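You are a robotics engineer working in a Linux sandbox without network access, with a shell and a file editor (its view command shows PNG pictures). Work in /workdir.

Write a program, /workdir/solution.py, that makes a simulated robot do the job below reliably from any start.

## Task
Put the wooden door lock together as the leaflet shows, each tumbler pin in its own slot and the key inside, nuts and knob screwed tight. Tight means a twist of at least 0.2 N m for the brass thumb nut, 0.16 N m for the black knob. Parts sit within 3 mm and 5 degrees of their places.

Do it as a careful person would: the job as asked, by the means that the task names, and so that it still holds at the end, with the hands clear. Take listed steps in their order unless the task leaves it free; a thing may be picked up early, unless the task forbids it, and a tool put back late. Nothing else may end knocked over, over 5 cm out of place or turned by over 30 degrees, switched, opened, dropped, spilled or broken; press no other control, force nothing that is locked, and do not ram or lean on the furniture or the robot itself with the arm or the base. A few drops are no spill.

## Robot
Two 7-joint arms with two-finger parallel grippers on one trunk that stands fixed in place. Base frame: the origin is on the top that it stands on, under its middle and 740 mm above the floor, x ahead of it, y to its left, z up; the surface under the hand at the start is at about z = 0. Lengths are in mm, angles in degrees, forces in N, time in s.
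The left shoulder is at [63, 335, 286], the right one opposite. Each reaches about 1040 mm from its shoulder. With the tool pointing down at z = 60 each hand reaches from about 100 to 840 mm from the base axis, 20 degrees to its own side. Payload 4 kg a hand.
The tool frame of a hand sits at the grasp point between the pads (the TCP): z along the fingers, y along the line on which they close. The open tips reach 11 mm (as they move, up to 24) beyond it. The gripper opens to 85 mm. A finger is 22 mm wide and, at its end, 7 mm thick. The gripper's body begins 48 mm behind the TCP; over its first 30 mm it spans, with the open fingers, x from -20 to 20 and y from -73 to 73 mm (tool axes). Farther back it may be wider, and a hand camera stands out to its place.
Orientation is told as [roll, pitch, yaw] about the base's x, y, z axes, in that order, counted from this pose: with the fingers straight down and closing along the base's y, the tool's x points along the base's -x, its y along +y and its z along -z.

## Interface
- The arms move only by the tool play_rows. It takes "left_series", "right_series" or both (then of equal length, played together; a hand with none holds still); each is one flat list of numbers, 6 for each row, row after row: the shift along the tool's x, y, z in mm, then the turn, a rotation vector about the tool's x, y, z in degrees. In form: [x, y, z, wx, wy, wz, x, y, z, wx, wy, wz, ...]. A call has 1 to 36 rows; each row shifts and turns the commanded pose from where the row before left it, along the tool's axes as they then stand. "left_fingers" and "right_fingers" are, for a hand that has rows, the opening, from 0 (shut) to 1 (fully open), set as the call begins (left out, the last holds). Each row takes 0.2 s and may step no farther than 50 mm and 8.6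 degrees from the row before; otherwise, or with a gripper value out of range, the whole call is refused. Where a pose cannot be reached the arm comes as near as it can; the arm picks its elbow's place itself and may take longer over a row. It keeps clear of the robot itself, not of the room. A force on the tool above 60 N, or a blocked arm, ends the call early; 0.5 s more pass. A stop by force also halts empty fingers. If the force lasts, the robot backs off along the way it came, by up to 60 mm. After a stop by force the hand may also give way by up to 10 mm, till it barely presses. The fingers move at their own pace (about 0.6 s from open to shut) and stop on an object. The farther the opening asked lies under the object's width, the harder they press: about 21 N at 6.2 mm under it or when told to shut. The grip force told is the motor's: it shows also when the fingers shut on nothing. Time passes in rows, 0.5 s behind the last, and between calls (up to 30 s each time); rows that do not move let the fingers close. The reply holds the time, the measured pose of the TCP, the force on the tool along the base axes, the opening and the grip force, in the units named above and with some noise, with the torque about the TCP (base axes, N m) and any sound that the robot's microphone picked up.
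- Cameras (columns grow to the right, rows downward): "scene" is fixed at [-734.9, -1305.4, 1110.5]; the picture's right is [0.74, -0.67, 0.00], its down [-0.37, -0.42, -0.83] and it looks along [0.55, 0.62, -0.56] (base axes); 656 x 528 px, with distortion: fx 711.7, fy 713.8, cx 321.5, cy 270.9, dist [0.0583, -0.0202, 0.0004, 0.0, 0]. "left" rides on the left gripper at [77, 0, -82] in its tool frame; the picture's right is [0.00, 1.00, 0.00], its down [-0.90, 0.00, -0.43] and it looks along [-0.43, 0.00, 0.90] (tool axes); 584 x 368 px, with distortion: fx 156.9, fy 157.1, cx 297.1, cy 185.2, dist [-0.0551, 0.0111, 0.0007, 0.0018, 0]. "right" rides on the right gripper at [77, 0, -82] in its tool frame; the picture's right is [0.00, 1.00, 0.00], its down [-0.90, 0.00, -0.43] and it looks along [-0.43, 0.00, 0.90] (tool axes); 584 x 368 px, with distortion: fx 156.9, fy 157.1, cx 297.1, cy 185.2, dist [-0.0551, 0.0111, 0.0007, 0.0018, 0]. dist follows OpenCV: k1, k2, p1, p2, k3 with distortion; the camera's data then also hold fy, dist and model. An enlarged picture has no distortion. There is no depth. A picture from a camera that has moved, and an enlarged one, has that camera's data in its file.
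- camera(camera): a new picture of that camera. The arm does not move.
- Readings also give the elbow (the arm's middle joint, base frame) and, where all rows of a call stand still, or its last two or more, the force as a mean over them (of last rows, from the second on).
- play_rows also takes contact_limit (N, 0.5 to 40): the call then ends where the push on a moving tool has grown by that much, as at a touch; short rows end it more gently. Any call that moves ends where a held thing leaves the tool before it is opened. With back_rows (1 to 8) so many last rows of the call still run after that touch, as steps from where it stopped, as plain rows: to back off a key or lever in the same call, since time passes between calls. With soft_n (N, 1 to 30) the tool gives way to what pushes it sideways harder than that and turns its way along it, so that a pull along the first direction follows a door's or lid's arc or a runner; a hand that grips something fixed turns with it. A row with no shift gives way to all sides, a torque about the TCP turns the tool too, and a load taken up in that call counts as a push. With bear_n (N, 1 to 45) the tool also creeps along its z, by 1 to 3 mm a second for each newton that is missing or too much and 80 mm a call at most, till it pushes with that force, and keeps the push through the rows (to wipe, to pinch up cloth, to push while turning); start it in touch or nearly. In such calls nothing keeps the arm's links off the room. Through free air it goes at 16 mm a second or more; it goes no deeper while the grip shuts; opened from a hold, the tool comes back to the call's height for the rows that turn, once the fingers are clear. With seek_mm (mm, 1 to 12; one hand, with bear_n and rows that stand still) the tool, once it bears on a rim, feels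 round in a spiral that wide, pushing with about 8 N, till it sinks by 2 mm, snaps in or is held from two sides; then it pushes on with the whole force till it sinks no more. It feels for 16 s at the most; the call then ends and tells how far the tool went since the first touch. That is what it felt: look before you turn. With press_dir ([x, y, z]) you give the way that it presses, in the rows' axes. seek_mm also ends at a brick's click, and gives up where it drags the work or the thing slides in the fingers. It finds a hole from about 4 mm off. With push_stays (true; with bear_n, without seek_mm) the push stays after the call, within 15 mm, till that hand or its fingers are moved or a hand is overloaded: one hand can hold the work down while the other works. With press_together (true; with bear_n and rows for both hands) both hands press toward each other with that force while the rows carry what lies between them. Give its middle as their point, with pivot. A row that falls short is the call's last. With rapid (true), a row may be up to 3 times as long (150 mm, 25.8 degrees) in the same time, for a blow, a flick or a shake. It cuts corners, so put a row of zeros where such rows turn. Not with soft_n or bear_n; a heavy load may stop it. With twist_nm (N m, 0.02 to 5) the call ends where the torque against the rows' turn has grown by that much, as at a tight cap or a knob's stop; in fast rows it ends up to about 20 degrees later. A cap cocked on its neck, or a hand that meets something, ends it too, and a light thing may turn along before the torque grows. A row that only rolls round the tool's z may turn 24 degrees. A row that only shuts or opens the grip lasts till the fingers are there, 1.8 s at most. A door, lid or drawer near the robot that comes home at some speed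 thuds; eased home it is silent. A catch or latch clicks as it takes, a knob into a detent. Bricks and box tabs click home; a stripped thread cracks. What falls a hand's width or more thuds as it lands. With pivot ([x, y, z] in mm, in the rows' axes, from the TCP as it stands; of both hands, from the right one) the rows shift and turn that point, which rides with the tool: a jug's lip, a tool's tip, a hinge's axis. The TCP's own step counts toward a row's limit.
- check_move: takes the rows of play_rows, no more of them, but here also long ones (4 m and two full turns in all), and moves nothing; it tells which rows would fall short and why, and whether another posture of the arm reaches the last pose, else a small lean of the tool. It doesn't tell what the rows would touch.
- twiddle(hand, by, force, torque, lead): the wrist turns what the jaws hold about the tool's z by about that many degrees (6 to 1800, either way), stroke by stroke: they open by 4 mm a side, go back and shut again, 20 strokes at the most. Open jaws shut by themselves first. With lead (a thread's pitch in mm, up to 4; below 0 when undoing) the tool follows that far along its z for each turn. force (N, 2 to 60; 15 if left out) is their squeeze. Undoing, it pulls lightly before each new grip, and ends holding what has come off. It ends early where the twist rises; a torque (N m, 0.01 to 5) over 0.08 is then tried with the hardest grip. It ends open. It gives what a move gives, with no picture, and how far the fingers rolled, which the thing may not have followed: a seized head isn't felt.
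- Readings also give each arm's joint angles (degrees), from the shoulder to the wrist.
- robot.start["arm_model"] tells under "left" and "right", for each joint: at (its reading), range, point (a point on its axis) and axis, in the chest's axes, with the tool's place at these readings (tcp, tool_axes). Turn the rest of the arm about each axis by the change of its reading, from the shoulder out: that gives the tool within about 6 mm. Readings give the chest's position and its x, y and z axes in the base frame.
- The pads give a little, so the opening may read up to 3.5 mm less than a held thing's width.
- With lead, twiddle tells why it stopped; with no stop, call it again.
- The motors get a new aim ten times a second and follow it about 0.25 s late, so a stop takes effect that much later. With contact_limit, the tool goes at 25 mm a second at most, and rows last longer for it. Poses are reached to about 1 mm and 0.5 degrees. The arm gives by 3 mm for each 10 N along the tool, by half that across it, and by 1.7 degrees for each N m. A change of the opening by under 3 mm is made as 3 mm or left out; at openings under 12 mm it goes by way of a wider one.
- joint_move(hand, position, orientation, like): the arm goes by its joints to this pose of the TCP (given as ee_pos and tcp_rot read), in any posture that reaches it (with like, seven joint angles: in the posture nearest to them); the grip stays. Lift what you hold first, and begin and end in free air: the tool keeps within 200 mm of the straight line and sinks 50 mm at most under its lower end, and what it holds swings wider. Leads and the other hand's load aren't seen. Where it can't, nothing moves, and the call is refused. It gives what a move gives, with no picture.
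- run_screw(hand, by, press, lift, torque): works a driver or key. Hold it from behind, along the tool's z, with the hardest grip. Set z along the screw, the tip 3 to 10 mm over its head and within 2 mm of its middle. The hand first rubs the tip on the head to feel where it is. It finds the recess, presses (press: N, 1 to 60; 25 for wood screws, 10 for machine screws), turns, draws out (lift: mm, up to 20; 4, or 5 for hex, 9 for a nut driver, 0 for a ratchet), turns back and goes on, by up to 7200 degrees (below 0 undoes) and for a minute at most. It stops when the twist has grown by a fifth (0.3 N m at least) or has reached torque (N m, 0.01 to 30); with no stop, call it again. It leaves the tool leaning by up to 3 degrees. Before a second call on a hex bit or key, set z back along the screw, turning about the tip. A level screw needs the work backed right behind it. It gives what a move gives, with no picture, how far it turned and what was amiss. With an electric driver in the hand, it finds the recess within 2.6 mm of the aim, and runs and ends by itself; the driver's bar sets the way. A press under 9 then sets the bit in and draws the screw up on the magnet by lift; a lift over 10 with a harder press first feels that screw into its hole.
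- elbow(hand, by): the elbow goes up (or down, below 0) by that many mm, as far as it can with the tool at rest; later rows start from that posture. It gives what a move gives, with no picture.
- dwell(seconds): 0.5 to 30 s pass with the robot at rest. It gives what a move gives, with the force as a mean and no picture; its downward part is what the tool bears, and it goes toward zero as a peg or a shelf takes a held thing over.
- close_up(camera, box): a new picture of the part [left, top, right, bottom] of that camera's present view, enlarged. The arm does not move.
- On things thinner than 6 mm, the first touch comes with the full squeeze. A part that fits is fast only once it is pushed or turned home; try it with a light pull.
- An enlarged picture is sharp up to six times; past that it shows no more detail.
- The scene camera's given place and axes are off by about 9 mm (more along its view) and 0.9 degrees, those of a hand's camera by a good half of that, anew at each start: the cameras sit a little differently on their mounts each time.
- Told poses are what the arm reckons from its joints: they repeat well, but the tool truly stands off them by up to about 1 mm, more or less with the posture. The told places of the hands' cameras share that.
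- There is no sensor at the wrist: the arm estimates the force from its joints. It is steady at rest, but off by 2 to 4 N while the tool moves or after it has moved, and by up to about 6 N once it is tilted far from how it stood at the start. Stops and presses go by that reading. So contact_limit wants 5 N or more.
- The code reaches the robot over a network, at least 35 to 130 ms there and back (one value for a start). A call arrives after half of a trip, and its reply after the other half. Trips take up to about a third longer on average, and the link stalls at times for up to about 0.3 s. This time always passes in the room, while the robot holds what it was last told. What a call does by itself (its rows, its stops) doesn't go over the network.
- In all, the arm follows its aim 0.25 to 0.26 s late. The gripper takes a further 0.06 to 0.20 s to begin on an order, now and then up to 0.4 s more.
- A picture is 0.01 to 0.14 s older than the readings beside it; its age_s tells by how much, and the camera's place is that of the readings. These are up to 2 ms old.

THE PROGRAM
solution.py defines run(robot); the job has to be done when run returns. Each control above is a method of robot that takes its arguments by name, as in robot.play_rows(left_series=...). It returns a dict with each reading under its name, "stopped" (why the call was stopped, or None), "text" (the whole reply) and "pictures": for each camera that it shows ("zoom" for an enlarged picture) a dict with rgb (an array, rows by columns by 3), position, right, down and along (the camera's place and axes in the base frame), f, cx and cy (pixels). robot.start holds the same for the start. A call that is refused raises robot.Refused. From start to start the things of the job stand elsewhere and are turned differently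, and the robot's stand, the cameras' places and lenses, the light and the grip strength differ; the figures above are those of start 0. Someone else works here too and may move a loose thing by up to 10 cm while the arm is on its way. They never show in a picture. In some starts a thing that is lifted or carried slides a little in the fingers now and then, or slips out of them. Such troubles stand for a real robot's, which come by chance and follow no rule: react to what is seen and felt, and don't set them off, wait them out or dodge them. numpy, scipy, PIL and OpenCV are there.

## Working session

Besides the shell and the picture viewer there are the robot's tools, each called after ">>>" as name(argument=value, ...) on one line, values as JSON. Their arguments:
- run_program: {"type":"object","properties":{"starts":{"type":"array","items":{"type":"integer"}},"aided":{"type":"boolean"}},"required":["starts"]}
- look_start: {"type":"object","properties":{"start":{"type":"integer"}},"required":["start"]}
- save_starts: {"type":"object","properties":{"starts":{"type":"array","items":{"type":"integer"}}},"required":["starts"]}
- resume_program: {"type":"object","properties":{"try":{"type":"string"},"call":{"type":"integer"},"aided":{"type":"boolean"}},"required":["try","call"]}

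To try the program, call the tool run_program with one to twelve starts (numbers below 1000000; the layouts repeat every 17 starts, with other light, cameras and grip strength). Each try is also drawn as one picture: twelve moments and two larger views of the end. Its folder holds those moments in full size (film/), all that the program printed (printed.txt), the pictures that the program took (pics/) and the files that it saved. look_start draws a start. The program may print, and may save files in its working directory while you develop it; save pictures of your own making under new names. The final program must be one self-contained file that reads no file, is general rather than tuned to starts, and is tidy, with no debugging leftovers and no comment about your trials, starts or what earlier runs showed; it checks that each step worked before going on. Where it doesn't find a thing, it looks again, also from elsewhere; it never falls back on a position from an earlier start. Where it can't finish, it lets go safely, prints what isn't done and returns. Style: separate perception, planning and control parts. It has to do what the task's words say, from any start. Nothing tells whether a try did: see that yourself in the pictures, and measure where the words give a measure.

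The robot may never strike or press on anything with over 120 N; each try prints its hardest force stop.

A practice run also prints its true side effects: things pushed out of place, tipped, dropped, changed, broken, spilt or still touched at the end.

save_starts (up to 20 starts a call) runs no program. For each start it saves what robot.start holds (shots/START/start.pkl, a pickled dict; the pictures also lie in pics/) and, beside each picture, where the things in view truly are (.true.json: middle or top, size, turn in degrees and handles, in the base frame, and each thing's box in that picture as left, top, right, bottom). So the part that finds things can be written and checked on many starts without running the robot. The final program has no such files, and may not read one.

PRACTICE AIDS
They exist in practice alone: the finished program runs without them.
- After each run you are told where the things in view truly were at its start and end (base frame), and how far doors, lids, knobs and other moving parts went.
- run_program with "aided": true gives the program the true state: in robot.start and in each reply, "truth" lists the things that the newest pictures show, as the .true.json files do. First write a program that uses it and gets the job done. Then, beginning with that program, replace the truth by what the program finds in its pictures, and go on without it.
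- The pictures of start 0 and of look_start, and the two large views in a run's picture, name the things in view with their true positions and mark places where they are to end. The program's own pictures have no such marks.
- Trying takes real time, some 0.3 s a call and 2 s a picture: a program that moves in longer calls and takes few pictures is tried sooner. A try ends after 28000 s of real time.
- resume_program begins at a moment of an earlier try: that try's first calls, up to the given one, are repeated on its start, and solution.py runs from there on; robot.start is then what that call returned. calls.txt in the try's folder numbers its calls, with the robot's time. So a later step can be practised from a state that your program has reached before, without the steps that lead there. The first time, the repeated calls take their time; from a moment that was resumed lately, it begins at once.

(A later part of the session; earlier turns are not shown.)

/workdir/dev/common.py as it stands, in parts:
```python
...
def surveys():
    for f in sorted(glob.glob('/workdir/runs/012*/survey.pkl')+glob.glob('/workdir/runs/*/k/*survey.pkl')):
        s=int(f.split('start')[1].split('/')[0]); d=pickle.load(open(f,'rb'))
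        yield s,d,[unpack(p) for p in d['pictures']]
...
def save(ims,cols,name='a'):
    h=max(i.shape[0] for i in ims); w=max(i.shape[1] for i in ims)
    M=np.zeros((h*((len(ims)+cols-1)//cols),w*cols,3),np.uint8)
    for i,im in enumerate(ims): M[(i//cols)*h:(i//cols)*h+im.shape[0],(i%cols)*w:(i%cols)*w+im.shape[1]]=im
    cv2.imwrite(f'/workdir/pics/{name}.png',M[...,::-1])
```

```bash
cd /workdir; cat src/e_job.py src/ZZ_debug.py build.sh dev/common.py
```

```text
# ======================================================================================
# The job
# ======================================================================================

class Job:
    def __init__(self, robot):
        self.link = Link(robot)
        _LINK[:] = [self.link]  #DBG
        self.arms = [Arm(self.link, side) for side in ("left", "right")]
        self.lock = self.leaflet = None
        self.parts = []
        self.locks, self.parks = {}, {}

    # ---- the room ----

    def other(self, arm):
        return self.arms[arm is self.arms[0]]

    def things(self, but=None):
        things = [(part.shape, part.pose) for part in self.parts if part.pose is not None and part is not but]
        if self.lock is not None:
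            things.append((LOCK, self.lock))
        if self.leaflet is not None:
            wall = carry(inv(self.lock), place_of(self.leaflet))[1] + LEAFLET_DEPTH
            things += [(LEAFLET, self.leaflet), (Shape(boxes=[(-3e3, 3e3, wall, 3e3, 0, 3e3)]), self.lock)]
        return things

    def room(self, arm, but=None, parked=True):
        other = self.other(arm)
        tool, links = other.kinematics.links(self.parks[other] if parked and other in self.parks else other.joints)
        return Room(arm.kinematics, self.things(but), np.r_[links, carry(tool, [(0, 0, -100), (70, 0, -120), (0, 0, -30)])])

    def travel(self, arm, joints, tool=None, load=None, but=None):
        """Take the arm to a posture along a clear way."""
        if tool is not None:
            joints = arm.kinematics.follow(joints, tool)
        for _ in range(3):
            for way in self.room(arm, but, parked=False).routes(arm.joints, joints, arm.opening, load):
                if not arm.swing_to(way[0], tool if len(way) == 1 else None):
                    continue
                if all(arm.swing_to(stop, tool if stop is way[-1] else None) for stop in way[1:]):
                    return
                break
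            else:
                break
        raise Setback(f"the {arm.side} arm finds no clear way")

    def park(self, arm):
        if np.abs(arm.joints - self.parks[arm])[:6].max() > 8:
            self.travel(arm, np.r_[self.parks[arm][:6], np.clip(arm.joints[6], -100, 100)])

    # ---- getting to know the place ----

    def get_bearings(self):
        pictures = [Picture(self.link.robot.start["pictures"][arm.side], arm.camera, place_of(arm.tool), arm.opening)
                    for arm in self.arms]
        seen = []
        for arm, picture in zip(self.arms, pictures):
            rough = find_lock([picture])
            if rough:
                seen.append(find_lock([arm.picture(carry(rough.pose, 1.3 * LOCK.corners))]))
        seen = best_of(filter(None, seen))
        note("lock", place_of(seen.pose), heading(seen.pose), seen.support)  #DBG
        self.lock = shift(*seen.pose[:2, 3]) @ spin(Z, heading(seen.pose))
        self.leaflet = find_leaflet(pictures, self.lock)
        note("leaflet", carry(self.leaflet @ inv(LEAFLET_LEAN), (0, 96, 0)), heading(self.leaflet))  #DBG
        for arm in self.arms:
            self.parks[arm] = self.room(arm).parking(carry(self.lock, LOCK.corners))

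    def calibrate(self, arm):
        """Measure where the camera sits on the hand, by looking at the lock from several sides."""
        self.park(self.other(arm))
        room, target, views = self.room(arm), carry(self.lock, LOCK.middle), []
        options = [room.viewpoints(target, 270, arm.joints, [yaw])[:1] for yaw in range(0, 360, 20)]
        options = [option[0][1] for option in options if option]
        for wrist in np.sign(arm.joints[6]) * np.array([135, 45, -45, -135]):
            self.travel(arm, min(options, key=lambda joints: abs(joints[6] - wrist)))
            picture = arm.picture(carry(self.lock, 1.1 * LOCK.corners))
            seen = find_lock([picture])
            if seen:
                seen = fit(LOCK, seen.pose, [picture], UNBOUND)
                note("view", arm.side, place_of(seen.pose), heading(seen.pose), seen.support)  #DBG
                if seen.support > 0.6:
                    views.append((picture, seen.pose))
        arm.camera.mount, self.lock, misfit = solve_mount(arm.camera, views)
        self.locks[arm] = self.lock
        note("mount", to_twist(inv(arm.camera.told_mount) @ arm.camera.mount), place_of(self.lock), heading(self.lock), misfit)  #DBG

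    def look_over(self, spots, half, distance):
        """Close-ups of squares of the bench around the spots."""
        pictures, spots = [], list(spots)
        square = grid([-half, 0, half], [-half, 0, half], [0]) @ self.lock[:3, :3].T
        while spots:
            options = [(cost + 6 * (np.abs(arm.joints - self.parks[arm])[:6].max() < 8), i, arm, joints)
                       for i, spot in enumerate(spots) for arm in self.arms
                       for cost, joints in self.room(arm).viewpoints(spot, distance, arm.joints)[:1]]
            if not options:
                break
            _, i, arm, joints = min(options, key=lambda option: option[0])
            self.park(self.other(arm))
            self.travel(arm, joints)
            view = View(arm.camera, arm.tool, arm.opening)
            seen = [k for k, spot in enumerate(spots) if k == i or (
                norm(spot[:2] - view.eye[:2, 3]) < 0.75 * distance and view.shows(spot + 0.9 * square).all())]
            pictures += [arm.picture(spots[k] + square) for k in seen]
            spots = [spot for k, spot in enumerate(spots) if k not in seen]
            note("survey", arm.side, place_of(arm.tool), len(seen), self.link.readings["time_s"])  #DBG
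        return pictures


def run(robot):
    np.set_printoptions(suppress=True, precision=2, linewidth=170)
    job = Job(robot)
    job.get_bearings()
    for arm in job.arms:
        job.calibrate(arm)
    pictures = job.look_over(carry(job.lock, grid([-560, -280, 0, 290], [-110, 180], [0])), 175, 400)
    keep("survey", pictures, lock=job.lock, leaflet=job.leaflet)


import pickle, time, os
np.set_printoptions(suppress=True, precision=2, linewidth=200)
_LINK = []
def note(*a):
    t = _LINK[0].readings["time_s"] if _LINK else 0
    with open("log.txt", "a") as f:
        print(f"{t:7.1f}", *[np.round(x, 2) if isinstance(x, (float, np.floating)) else x for x in a], file=f)
def pack(p):
    return dict(rgb=p.rgb, f=p.lens.focal[0], cx=p.lens.centre[0], cy=p.lens.centre[1], tool=p.tool, mount=p.camera.mount, opening=p.opening)
def unpack(d):
    cam = Camera.__new__(Camera); cam.mount = d["mount"]; cam.told_mount = d["mount"]; cam.lens = Lens(d)
    e = d["tool"] @ d["mount"]
    return Picture(dict(d, position=e[:3, 3], right=e[:3, 0], down=e[:3, 1], along=e[:3, 2]), cam, d["tool"][:3, 3], d.get("opening", 85))
_N = [0]
def keep(name, pictures, **more):
    _N[0] += 1
    os.makedirs("k", exist_ok=True)
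    pickle.dump(dict(more, pictures=[pack(p) for p in pictures], truth=_LINK[0].readings.get("truth")), open(f"k/{_N[0]:03d}_{name}.pkl", "wb"))
    note("kept", f"{_N[0]:03d}_{name}")
def show(pose):
    t = to_twist(pose)
    return "[%.2f %.2f %.2f | %.2f %.2f %.2f]" % tuple(t)
#!/bin/bash
# dev build keeps the lines marked DBG; "final" strips them
cd /workdir
cat src/[a-z]_*.py src/ZZ_debug.py > dev/prog.py
cat src/[a-z]_*.py | grep -v '#DBG' > dev/final.py
if [ "$1" = final ]; then cp dev/final.py solution.py; elif [ "$1" = dev ]; then cp dev/prog.py solution.py; fi
import sys,pickle,time,json,glob; sys.path.insert(0,'/workdir/dev')
from prog import *
def truth(s):
    T={}
    for c in ['scene','left','right']:
        for t in json.load(open(f'/workdir/shots/{s%17}/pics/000_{c}.true.json'))['things']: T[(t['name'],tuple(t['centre']))]=t
    return list(T.values())
SH={'notched sliding bar':BAR,'toothed wooden key':KEY,'lock front board':BOARD,'brass thumb nut':NUT,'black knob':KNOB,**{c+' tumbler pin':PINS[c] for c in PINS}}
def tpose(t): return shift(*t['centre'][:2])@spin(Z,t['yaw'])
def surveys():
    for f in sorted(glob.glob('/workdir/runs/012*/survey.pkl')+glob.glob('/workdir/runs/*/k/*survey.pkl')):
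        s=int(f.split('start')[1].split('/')[0]); d=pickle.load(open(f,'rb'))
        yield s,d,[unpack(p) for p in d['pictures']]
def overlay(p,items,k=1):
    im=cv2.resize(p.rgb,None,fx=k,fy=k,interpolation=cv2.INTER_CUBIC) if k!=1 else p.rgb.copy()
    for shape,pose,col in items:
        P,_=shape.edges_from(carry(inv(pose),place_of(p.eye))); P=carry(pose,P); P=P[p.shows(P)]
        for q in p.project(P): cv2.circle(im,tuple(np.round((q*k+(k-1)/2)*16).astype(int).tolist()),10,col,-1,cv2.LINE_AA,4)
    return im
def save(ims,cols,name='a'):
    h=max(i.shape[0] for i in ims); w=max(i.shape[1] for i in ims)
    M=np.zeros((h*((len(ims)+cols-1)//cols),w*cols,3),np.uint8)
    for i,im in enumerate(ims): M[(i//cols)*h:(i//cols)*h+im.shape[0],(i%cols)*w:(i%cols)*w+im.shape[1]]=im
    cv2.imwrite(f'/workdir/pics/{name}.png',M[...,::-1])
```

```bash
cd /workdir; cat pics/truth.txt | head -150; ls runs; ls start0/pics; nproc; free -g
```

```text
START 0 [458.5, 36.1, 372.5] [0.0, 0.0, 0.0] [411.8, -355.3, 275.3] [0.1, -0.2, -0.1] [-0.0, 0.0, 285.6]
    notched sliding bar [447.0, 275.0, 18.0] [300.0, 30.0, 35.0] 3.0 0
    red tumbler pin [469.0, 53.0, 12.0] [14.0, 76.0, 24.0] -162.0 0
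    cream tumbler pin [180.0, 76.0, 12.0] [14.0, 76.0, 24.0] 168.0 0
    black tumbler pin [366.0, 193.0, 12.0] [14.0, 76.0, 24.0] 105.0 0
    yellow tumbler pin [500.0, -41.0, 12.0] [14.0, 76.0, 24.0] -51.0 0
    toothed wooden key [295.0, -24.0, 6.0] [239.0, 52.0, 12.0] 4.0 0
    lock front board [216.0, -513.0, 15.0] [210.0, 150.0, 29.0] -59.0 0
    brass thumb nut [489.0, -383.0, 7.0] [26.0, 26.0, 14.0] -28.0 0
    brass thumb nut [498.0, -466.0, 7.0] [26.0, 26.0, 14.0] -67.0 0
    brass thumb nut [498.0, -239.0, 7.0] [26.0, 26.0, 14.0] -20.0 0
    brass thumb nut [185.0, -256.0, 7.0] [26.0, 26.0, 14.0] 135.0 0
    black knob [207.0, 239.0, 16.0] [28.0, 28.0, 32.0] 56.0 0
    lock leaflet [678.0, -223.0, 133.0] [420.0, 193.0, 265.0] -89.0 0
START 1 [481.4, 252.3, 341.2] [0.0, 0.0, 0.0] [426.2, -172.1, 355.3] [0.0, 0.0, 0.1] [-0.1, -0.1, 285.7]
    notched sliding bar [162.0, 78.0, 18.0] [300.0, 30.0, 35.0] 94.0 0
    red tumbler pin [263.0, 105.0, 12.0] [14.0, 76.0, 24.0] -95.0 0
    cream tumbler pin [80.0, -24.0, 12.0] [14.0, 76.0, 24.0] -169.0 0
    black tumbler pin [444.0, 145.0, 12.0] [14.0, 76.0, 24.0] 14.0 0
    yellow tumbler pin [249.0, 154.0, 12.0] [14.0, 76.0, 24.0] -114.0 0
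    toothed wooden key [359.0, 53.0, 6.0] [239.0, 52.0, 12.0] -90.0 0
    lock front board [933.0, -72.0, 15.0] [210.0, 150.0, 29.0] 115.0 0
    brass thumb nut [676.0, 152.0, 7.0] [26.0, 26.0, 14.0] -80.0 0
    brass thumb nut [527.0, 135.0, 7.0] [26.0, 26.0, 14.0] -27.0 0
    brass thumb nut [729.0, -200.0, 7.0] [26.0, 26.0, 14.0] -138.0 0
    brass thumb nut [782.0, -106.0, 7.0] [26.0, 26.0, 14.0] 98.0 0
    black knob [72.0, 122.0, 16.0] [28.0, 28.0, 32.0] -59.0 0
    lock leaflet [481.0, 313.0, 133.0] [420.0, 193.0, 265.0] 1.0 0
START 2 [422.8, 179.9, 360.6] [0.0, 0.1, 0.0] [403.7, -220.7, 357.5] [0.0, -0.1, -0.1] [0.2, 0.0, 285.7]
    notched sliding bar [314.0, 310.0, 18.0] [300.0, 30.0, 35.0] 9.0 0
    red tumbler pin [149.0, 159.0, 12.0] [14.0, 76.0, 24.0] -31.0 0
    cream tumbler pin [620.0, 153.0, 12.0] [14.0, 76.0, 24.0] -77.0 0
    black tumbler pin [488.0, 154.0, 12.0] [14.0, 76.0, 24.0] 78.0 0
    yellow tumbler pin [490.0, 404.0, 12.0] [14.0, 76.0, 24.0] 32.0 0
    toothed wooden key [274.0, 70.0, 6.0] [239.0, 52.0, 12.0] -4.0 0
    lock front board [336.0, -428.0, 15.0] [210.0, 150.0, 29.0] -82.0 0
    brass thumb nut [470.0, 41.0, 7.0] [26.0, 26.0, 14.0] -116.0 0
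    brass thumb nut [520.0, -258.0, 7.0] [26.0, 26.0, 14.0] -102.0 0
    brass thumb nut [492.0, -34.0, 7.0] [26.0, 26.0, 14.0] 32.0 0
    brass thumb nut [557.0, -438.0, 7.0] [26.0, 26.0, 14.0] 117.0 0
    black knob [420.0, 209.0, 16.0] [28.0, 28.0, 32.0] 146.0 0
    lock leaflet [659.0, -113.0, 133.0] [420.0, 193.0, 265.0] -90.0 0
START 3 [439.7, 134.0, 320.2] [0.0, 0.0, 0.0] [433.8, -151.6, 269.9] [0.1, 0.0, 0.0] [0.1, 0.1, 285.9]
    notched sliding bar [427.0, 316.0, 18.0] [300.0, 30.0, 35.0] -1.0 0
    red tumbler pin [156.0, 236.0, 12.0] [14.0, 76.0, 24.0] 22.0 0
    cream tumbler pin [584.0, 196.0, 12.0] [14.0, 76.0, 24.0] 136.0 0
    black tumbler pin [409.0, 368.0, 12.0] [14.0, 76.0, 24.0] 102.0 0
    yellow tumbler pin [304.0, 167.0, 12.0] [14.0, 76.0, 24.0] 57.0 0
    toothed wooden key [251.0, 60.0, 6.0] [239.0, 52.0, 12.0] -2.0 0
    lock front board [388.0, -462.0, 15.0] [210.0, 150.0, 29.0] -53.0 0
    brass thumb nut [493.0, -201.0, 7.0] [26.0, 26.0, 14.0] -48.0 0
    brass thumb nut [222.0, -182.0, 7.0] [26.0, 26.0, 14.0] 26.0 0
    brass thumb nut [509.0, -145.0, 7.0] [26.0, 26.0, 14.0] 81.0 0
    brass thumb nut [559.0, -388.0, 7.0] [26.0, 26.0, 14.0] -132.0 0
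    black knob [234.0, 347.0, 16.0] [28.0, 28.0, 32.0] 136.0 0
    lock leaflet [657.0, -104.0, 133.0] [420.0, 193.0, 265.0] -91.0 0
START 4 [515.7, 356.8, 300.1] [0.0, 0.0, 0.0] [449.2, -99.4, 273.9] [0.0, 0.0, 0.0] [-0.1, 0.2, 285.7]
    notched sliding bar [166.0, 153.0, 18.0] [300.0, 30.0, 35.0] 77.0 0
    red tumbler pin [-10.0, -91.0, 12.0] [14.0, 76.0, 24.0] 52.0 0
    cream tumbler pin [-108.0, -76.0, 12.0] [14.0, 76.0, 24.0] -15.0 0
    black tumbler pin [308.0, 169.0, 12.0] [14.0, 76.0, 24.0] 101.0 0
    yellow tumbler pin [247.0, -208.0, 12.0] [14.0, 76.0, 24.0] 42.0 0
    toothed wooden key [269.0, -26.0, 6.0] [239.0, 52.0, 12.0] 92.0 0
    lock front board [800.0, -49.0, 15.0] [210.0, 150.0, 29.0] -125.0 0
    brass thumb nut [448.0, 138.0, 7.0] [26.0, 26.0, 14.0] 86.0 0
    brass thumb nut [346.0, 112.0, 7.0] [26.0, 26.0, 14.0] 141.0 0
    brass thumb nut [790.0, 133.0, 7.0] [26.0, 26.0, 14.0] 99.0 0
    brass thumb nut [508.0, 165.0, 7.0] [26.0, 26.0, 14.0] 54.0 0
    black knob [134.0, -112.0, 16.0] [28.0, 28.0, 32.0] -133.0 0
    lock leaflet [478.0, 331.0, 133.0] [420.0, 193.0, 265.0] 0.0 0
START 5 [423.5, 178.4, 323.6] [0.0, 0.0, 0.1] [434.8, -148.3, 296.4] [-0.1, 0.0, 0.1] [0.0, 0.0, 285.8]
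    notched sliding bar [149.0, 89.0, 18.0] [300.0, 30.0, 35.0] 90.0 0
    red tumbler pin [299.0, 38.0, 12.0] [14.0, 76.0, 24.0] -176.0 0
    cream tumbler pin [222.0, -42.0, 12.0] [14.0, 76.0, 24.0] -23.0 0
    black tumbler pin [384.0, -185.0, 12.0] [14.0, 76.0, 24.0] 50.0 0
    yellow tumbler pin [296.0, 134.0, 12.0] [14.0, 76.0, 24.0] -24.0 0
    toothed wooden key [379.0, 18.0, 6.0] [239.0, 52.0, 12.0] 99.0 0
    lock front board [926.0, -121.0, 15.0] [210.0, 150.0, 29.0] -6.0 0
    brass thumb nut [625.0, 109.0, 7.0] [26.0, 26.0, 14.0] -5.0 0
    brass thumb nut [896.0, 214.0, 7.0] [26.0, 26.0, 14.0] -31.0 0
    brass thumb nut [559.0, 143.0, 7.0] [26.0, 26.0, 14.0] -66.0 0
    brass thumb nut [638.0, -153.0, 7.0] [26.0, 26.0, 14.0] 159.0 0
    black knob [-12.0, 121.0, 16.0] [28.0, 28.0, 32.0] 67.0 0
    lock leaflet [557.0, 312.0, 133.0] [420.0, 193.0, 265.0] -2.0 0
START 6 [418.2, 190.6, 360.9] [0.0, 0.0, 0.0] [361.4, -104.6, 356.6] [0.0, -0.1, 0.1] [0.0, -0.1, 285.8]
    notched sliding bar [122.0, -57.0, 18.0] [300.0, 30.0, 35.0] 81.0 0
    red tumbler pin [283.0, -210.0, 12.0] [14.0, 76.0, 24.0] -94.0 0
    cream tumbler pin [302.0, -44.0, 12.0] [14.0, 76.0, 24.0] 32.0 0
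    black tumbler pin [281.0, 117.0, 12.0] [14.0, 76.0, 24.0] -79.0 0
    yellow tumbler pin [215.0, 85.0, 12.0] [14.0, 76.0, 24.0] -179.0 0
    toothed wooden key [393.0, -12.0, 6.0] [239.0, 52.0, 12.0] 102.0 0
    lock front board [918.0, -53.0, 15.0] [210.0, 150.0, 29.0] -75.0 0
    brass thumb nut [769.0, 313.0, 7.0] [26.0, 26.0, 14.0] -39.0 0
    brass thumb nut [527.0, 144.0, 7.0] [26.0, 26.0, 14.0] -3.0 0
    brass thumb nut [737.0, 174.0, 7.0] [26.0, 26.0, 14.0] -134.0 0
    brass thumb nut [615.0, 147.0, 7.0] [26.0, 26.0, 14.0] -123.0 0
    black knob [158.0, 190.0, 16.0] [28.0, 28.0, 32.0] 147.0 0
    lock leaflet [481.0, 309.0, 133.0] [420.0, 193.0, 265.0] 1.0 0
START 7 [458.1, -39.5, 377.0] [0.0, 0.0, 0.0] [443.4, -506.3, 311.4] [0.0, 0.1, 0.0] [0.2, 0.0, 285.8]
    notched sliding bar [375.0, 155.0, 18.0] [300.0, 30.0, 35.0] 0.0 0
    red tumbler pin [513.0, -111.0, 12.0] [14.0, 76.0, 24.0] -161.0 0
    cream tumbler pin [352.0, 345.0, 12.0] [14.0, 76.0, 24.0] 63.0 0
    black tumbler pin [357.0, 246.0, 12.0] [14.0, 76.0, 24.0] 85.0 0
    yellow tumbler pin [201.0, -73.0, 12.0] [14.0, 76.0, 24.0] -105.0 0
    toothed wooden key [284.0, 89.0, 6.0] [239.0, 52.0, 12.0] -4.0 0
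    lock front board [326.0, -588.0, 15.0] [210.0, 150.0, 29.0] 170.0 0
    brass thumb nut [499.0, -327.0, 7.0] [26.0, 26.0, 14.0] -19.0 0
    brass thumb nut [476.0, -263.0, 7.0] [26.0, 26.0, 14.0] -178.0 0
    brass thumb nut [571.0, -494.0, 7.0] [26.0, 26.0, 14.0] 99.0 0
    brass thumb nut [558.0, -440.0, 7.0] [26.0, 26.0, 14.0] 49.0 0
    black knob [574.0, 200.0, 16.0] [28.0, 28.0, 32.0] 150.0 0
    lock leaflet [663.0, -160.0, 133.0] [420.0, 193.0, 265.0] -87.0 0
    cover bead [345.0, -731.0, 6.0] [200.0, 32.0, 12.0] 0.0 0
    cover bead [345.0, -795.0, 6.0] [200.0, 32.0, 12.0] 0.0 0
START 8 [416.2, 196.8, 342.4] [-0.1, 0.1, 0.3] [440.6, -132.0, 281.0] [0.0, 0.1, -0.1] [0.0, 0.0, 285.8]
    notched sliding bar [136.0, 51.0, 18.0] [300.0, 30.0, 35.0] 91.0 0
    red tumbler pin [411.0, 80.0, 12.0] [14.0, 76.0, 24.0] 175.0 0
    cream tumbler pin [321.0, 107.0, 12.0] [14.0, 76.0, 24.0] -114.0 0
    black tumbler pin [354.0, 3.0, 12.0] [14.0, 76.0, 24.0] -106.0 0
    yellow tumbler pin [218.0, 45.0, 12.0] [14.0, 76.0, 24.0] 178.0 0
    toothed wooden key [398.0, -163.0, 6.0] [239.0, 52.0, 12.0] -70.0 0
    lock front board [928.0, -18.0, 15.0] [210.0, 150.0, 29.0] -5.0 0
    brass thumb nut [762.0, 223.0, 7.0] [26.0, 26.0, 14.0] -66.0 0
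    brass thumb nut [476.0, 145.0, 7.0] [26.0, 26.0, 14.0] 28.0 0
    brass thumb nut [849.0, 173.0, 7.0] [26.0, 26.0, 14.0] -128.0 0
    brass thumb nut [712.0, -181.0, 7.0] [26.0, 26.0, 14.0] 176.0 0
    black knob [168.0, -133.0, 16.0] [28.0, 28.0, 32.0] 79.0 0
    lock leaflet [516.0, 324.0, 133.0] [420.0, 193.0, 265.0] -2.0 0
START 9 [514.5, 175.0, 267.4] [0.0, 0.0, 0.0] [477.3, -260.5, 270.9] [0.0, 0.0, -0.1] [-0.0, -0.1, 285.8]
    notched sliding bar [360.0, 271.0, 18.0] [300.0, 30.0, 35.0] -1.0 0
    red tumbler pin [167.0, 54.0, 12.0] [14.0, 76.0, 24.0] -117.0 0
    cream tumbler pin [475.0, 355.0, 12.0] [14.0, 76.0, 24.0] 94.0 0
    black tumbler pin [241.0, 347.0, 12.0] [14.0, 76.0, 24.0] -71.0 0
    yellow tumbler pin [331.0, 192.0, 12.0] [14.0, 76.0, 24.0] 107.0 0
    toothed wooden key [403.0, 48.0, 6.0] [239.0, 52.0, 12.0] -170.0 0
    lock front board [302.0, -462.0, 15.0] [210.0, 150.0, 29.0] 73.0 0
    brass thumb nut [575.0, -429.0, 7.0] [26.0, 26.0, 14.0] -132.0 0
    brass thumb nut [496.0, -275.0, 7.0] [26.0, 26.0, 14.0] 27.0 0
    brass thumb nut [470.0, -73.0, 7.0] [26.0, 26.0, 14.0] -99.0 0
    brass thumb nut [494.0, -175.0, 7.0] [26.0, 26.0, 14.0] 33.0 0
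    black knob [323.0, 409.0, 16.0] [28.0, 28.0, 32.0] -80.0 0
    lock leaflet [641.0, -85.0, 133.0] [420.0, 193.0, 265.0] -89.0 0
START 10 [369.5, 71.3, 350.2] [-0.1, -0.2, 0.0] [486.0, -395.4, 357.5] [-0.1, -0.1, 0.1] [-0.1, 0.0, 285.9]
    notched sliding bar [484.0, 288.0, 18.0] [300.0, 30.0, 35.0] -5.0 0
    red tumbler pin [155.0, 214.0, 12.0] [14.0, 76.0, 24.0] 167.0 0
    cream tumbler pin [518.0, 450.0, 12.0] [14.0, 76.0, 24.0] 124.0 0
    black tumbler pin [192.0, 333.0, 12.0] [14.0, 76.0, 24.0] -108.0 0
    yellow tumbler pin [336.0, 410.0, 12.0] [14.0, 76.0, 24.0] -156.0 0
    toothed wooden key [302.0, 97.0, 6.0] [239.0, 52.0, 12.0] 16.0 0
    lock front board [237.0, -427.0, 15.0] [210.0, 150.0, 29.0] -103.0 0
002_start1
003_start1
004_start0
005_start0
006_start0
007_start1
008_start0
009_start0
010_start0
011_start0
012_start0
012_start1
012_start4
013_start19
013_start20
013_start22
013_start23
013_start25
013_start26
013_start27
013_start28
013_start31
013_start32
000_left.json
000_left.png
000_right.json
000_right.png
000_scene.json
000_scene.png
2
               total        used        free      shared  buff/cache   available
Mem:               3           0           3           0           0           3
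Swap:              0           0           0
```

View /workdir/start0/pics/000_scene.png

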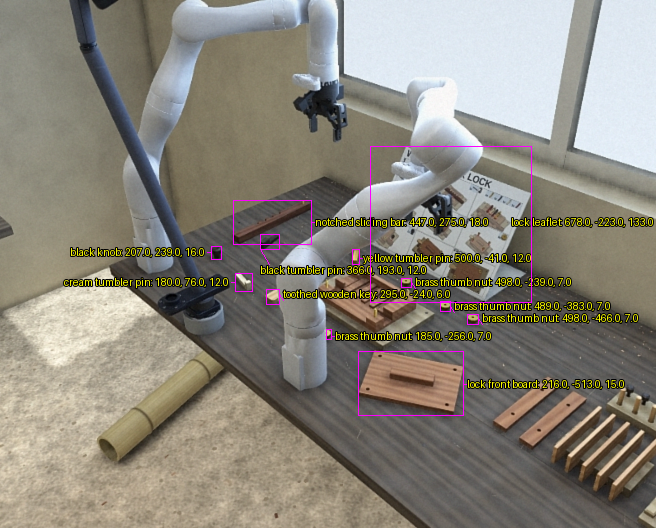

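```bash
cd /workdir; tail -n +151 pics/truth.txt | cut -c1-75 | sed 's/\.0//g' | awk '{printf "%s;", $0; if ($1=="lock" && $2=="leaflet") printf "\n"}' | sed 's/  */ /g; s/\[[0-9]*, [0-9]*, [0-9]*\] \([-0-9]*\) 0;/\1;/g'; cat dev/t_col.py
```

```text
 brass thumb nut [498, -124, 7] 142; brass thumb nut [507, -279, 7] 156; brass thumb nut [428, -457, 7] -42; brass thumb nut [642, -410, 7] -123; black knob [482, 51, 16] 31; lock leaflet [654, -131, 133] -86;
 cover bead [345, -631, 6] 0;START 11 [458.2, -33.6, 376.9] [0, 0, 0] [421.1, -464.8, 371.9] [0,; notched sliding bar [419, 335, 18] -13; red tumbler pin [218, -156, 12] -153; cream tumbler pin [386, 101, 12] -67; black tumbler pin [131, 201, 12] 126; yellow tumbler pin [506, 110, 12] 18; toothed wooden key [518, -124, 6] -89; lock front board [294, -569, 15] 124; brass thumb nut [196, -269, 7] -143; brass thumb nut [500, -345, 7] -16; brass thumb nut [459, -510, 7] 25; brass thumb nut [650, -470, 7] 167; black knob [218, 102, 16] 177; lock leaflet [670, -166, 133] -93;
START 12 [367.5, 77.1, 340.2] [-0.1, 0.1, -0.1] [518.4, -258.1, 286.4] [0; notched sliding bar [418, 392, 18] -166; red tumbler pin [408, 205, 12] -101; cream tumbler pin [218, 13, 12] -49; black tumbler pin [208, 250, 12] -28; yellow tumbler pin [470, -58, 12] -4; toothed wooden key [385, 99, 6] -4; lock front board [279, -448, 15] -69; brass thumb nut [534, -24, 7] 7; brass thumb nut [528, -138, 7] -69; brass thumb nut [516, -318, 7] -25; brass thumb nut [159, -228, 7] -78; black knob [610, 221, 16] -106; lock leaflet [679, -141, 133] -91;
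START 13 [458.7, 31.5, 376.8] [0, 0, 0] [395.7, -372.9, 318.5] [-0.1,; notched sliding bar [393, 312, 18] -3; red tumbler pin [480, 97, 12] -120; cream tumbler pin [233, 173, 12] -108; black tumbler pin [219, 45, 12] -54; yellow tumbler pin [422, 404, 12] 36; toothed wooden key [389, 17, 6] 4; lock front board [482, -523, 15] -20; brass thumb nut [488, -280, 7] -88; brass thumb nut [478, -177, 7] -43; brass thumb nut [209, -406, 7] -38; brass thumb nut [480, -354, 7] 39; black knob [476, 234, 16] -91; lock leaflet [665, -114, 133] -93;
 cover bead [345, -681, 6] 0;START 14 [459.3, -18.3, 376.4] [0, 0, -0.1] [419.9, -419.9, 336.6] [-0.; notched sliding bar [492, 299, 18] 26; red tumbler pin [416, 160, 12] -20; cream tumbler pin [421, 436, 12] 118; black tumbler pin [195, -84, 12] 31; yellow tumbler pin [180, 247, 12] 138; toothed wooden key [365, 70, 6] -2; lock front board [243, -417, 15] 110; brass thumb nut [481, -156, 7] -147; brass thumb nut [454, -289, 7] 37; brass thumb nut [562, -463, 7] 169; brass thumb nut [647, -376, 7] -1; black knob [220, 362, 16] -60; lock leaflet [628, -98, 133] -94;
 cover bead [345, -631, 6] 0; cover bead [345, -695, 6] 0;START 15 [383.9, 487.2, 305.8] [0.1, 0.1, 0] [376.3, 8.4, 338.6] [0, 0.; notched sliding bar [274, 706, 18] -88; red tumbler pin [564, 598, 12] 176; cream tumbler pin [180, 613, 12] -9; black tumbler pin [362, 817, 12] -27; yellow tumbler pin [452, 856, 12] -137; toothed wooden key [386, 486, 6] 167; lock front board [186, 0, 15] -118; brass thumb nut [480, 312, 7] 110; brass thumb nut [484, 176, 7] 54; brass thumb nut [479, 18, 7] 120; brass thumb nut [515, -48, 7] -134; black knob [413, 694, 16] 115; lock leaflet [656, 318, 133] -88;
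 cover bead [345, -231, 6] 0;START 16 [430.9, 160, 298.7] [0, -0.1, -0.1] [406.9, -213.9, 370.3] [0.; notched sliding bar [428, 344, 18] -14; red tumbler pin [388, 188, 12] 132; cream tumbler pin [273, 191, 12] -88; black tumbler pin [189, 354, 12] -143; yellow tumbler pin [204, 120, 12] -14; toothed wooden key [364, 57, 6] -1; lock front board [222, -434, 15] 73; brass thumb nut [546, -389, 7] -87; brass thumb nut [486, -149, 7] -160; brass thumb nut [473, -232, 7] 10; brass thumb nut [443, -280, 7] 180; black knob [472, 129, 16] -54; lock leaflet [631, -89, 133] -91;
from common import *
from collections import defaultdict
S=defaultdict(list); crops=defaultdict(list)
for s,d,P in surveys():
    for t in truth(s):
        if t['name'] not in SH: continue
        sh=SH[t['name']]; g=tpose(t)
        c=carry(g,sh.middle)
        ps=[p for p in P if p.shows(c[None])[0]]
        if not ps: print('unseen',s,t['name']); continue
        f=fit(sh,g,ps,RESTING,(4,2,1,.6))
        p=min(ps,key=lambda p:norm(place_of(p.eye)-c))
        q=grid(*(spaced(a+2.5,b-2.5,3) for a,b in zip(sh.low,sh.high))); q=q[sh.distance(q)<-2]
        # rays through the body
        W=carry(f.pose,q); W=W[p.shows(W)]; px=np.round(p.project(W)).astype(int); col=p.rgb[px[:,1],px[:,0]].astype(float)+8
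        b=np.median(p.rgb.reshape(-1,3),0)+8
        L=np.log(col/b); F=np.c_[L[:,1],L[:,0]-L[:,1],L[:,1]-L[:,2]]
        S[t['name']].append([f.support,norm(f.pose[:2,3]-g[:2,3]),*np.median(F,0),np.percentile(F[:,0],15),*np.log(b[:2]/b[1:])])
        u=np.round(p.project(c)).astype(int); r=45
        crops[t['name']].append(cv2.resize(cv2.getRectSubPix(p.rgb,(2*r,2*r),tuple(map(float,u))),None,fx=1.6,fy=1.6,interpolation=cv2.INTER_CUBIC))
for k,v in S.items():
    v=np.array(v); print(k,len(v)); print('  min',v.min(0)); print('  med',np.median(v,0)); print('  max',v.max(0))
save(crops['black tumbler pin']+crops['black knob']+crops['brass thumb nut'][:26]+crops['red tumbler pin']+crops['cream tumbler pin'],13)
```

```bash
cd /workdir; ./build.sh; cat > dev/t_view.py <<'E'
from common import *
want=int(sys.argv[1])
for s,d,P in surveys():
    if s==want:
        print([p.rgb.shape for p in P])
        save([p.rgb for p in P],3)
E
cd dev; python t_view.py 4
```

```text
[(372, 584, 3), (372, 584, 3), (372, 584, 3), (372, 584, 3), (372, 584, 3), (372, 584, 3), (372, 584, 3), (372, 584, 3)]
```

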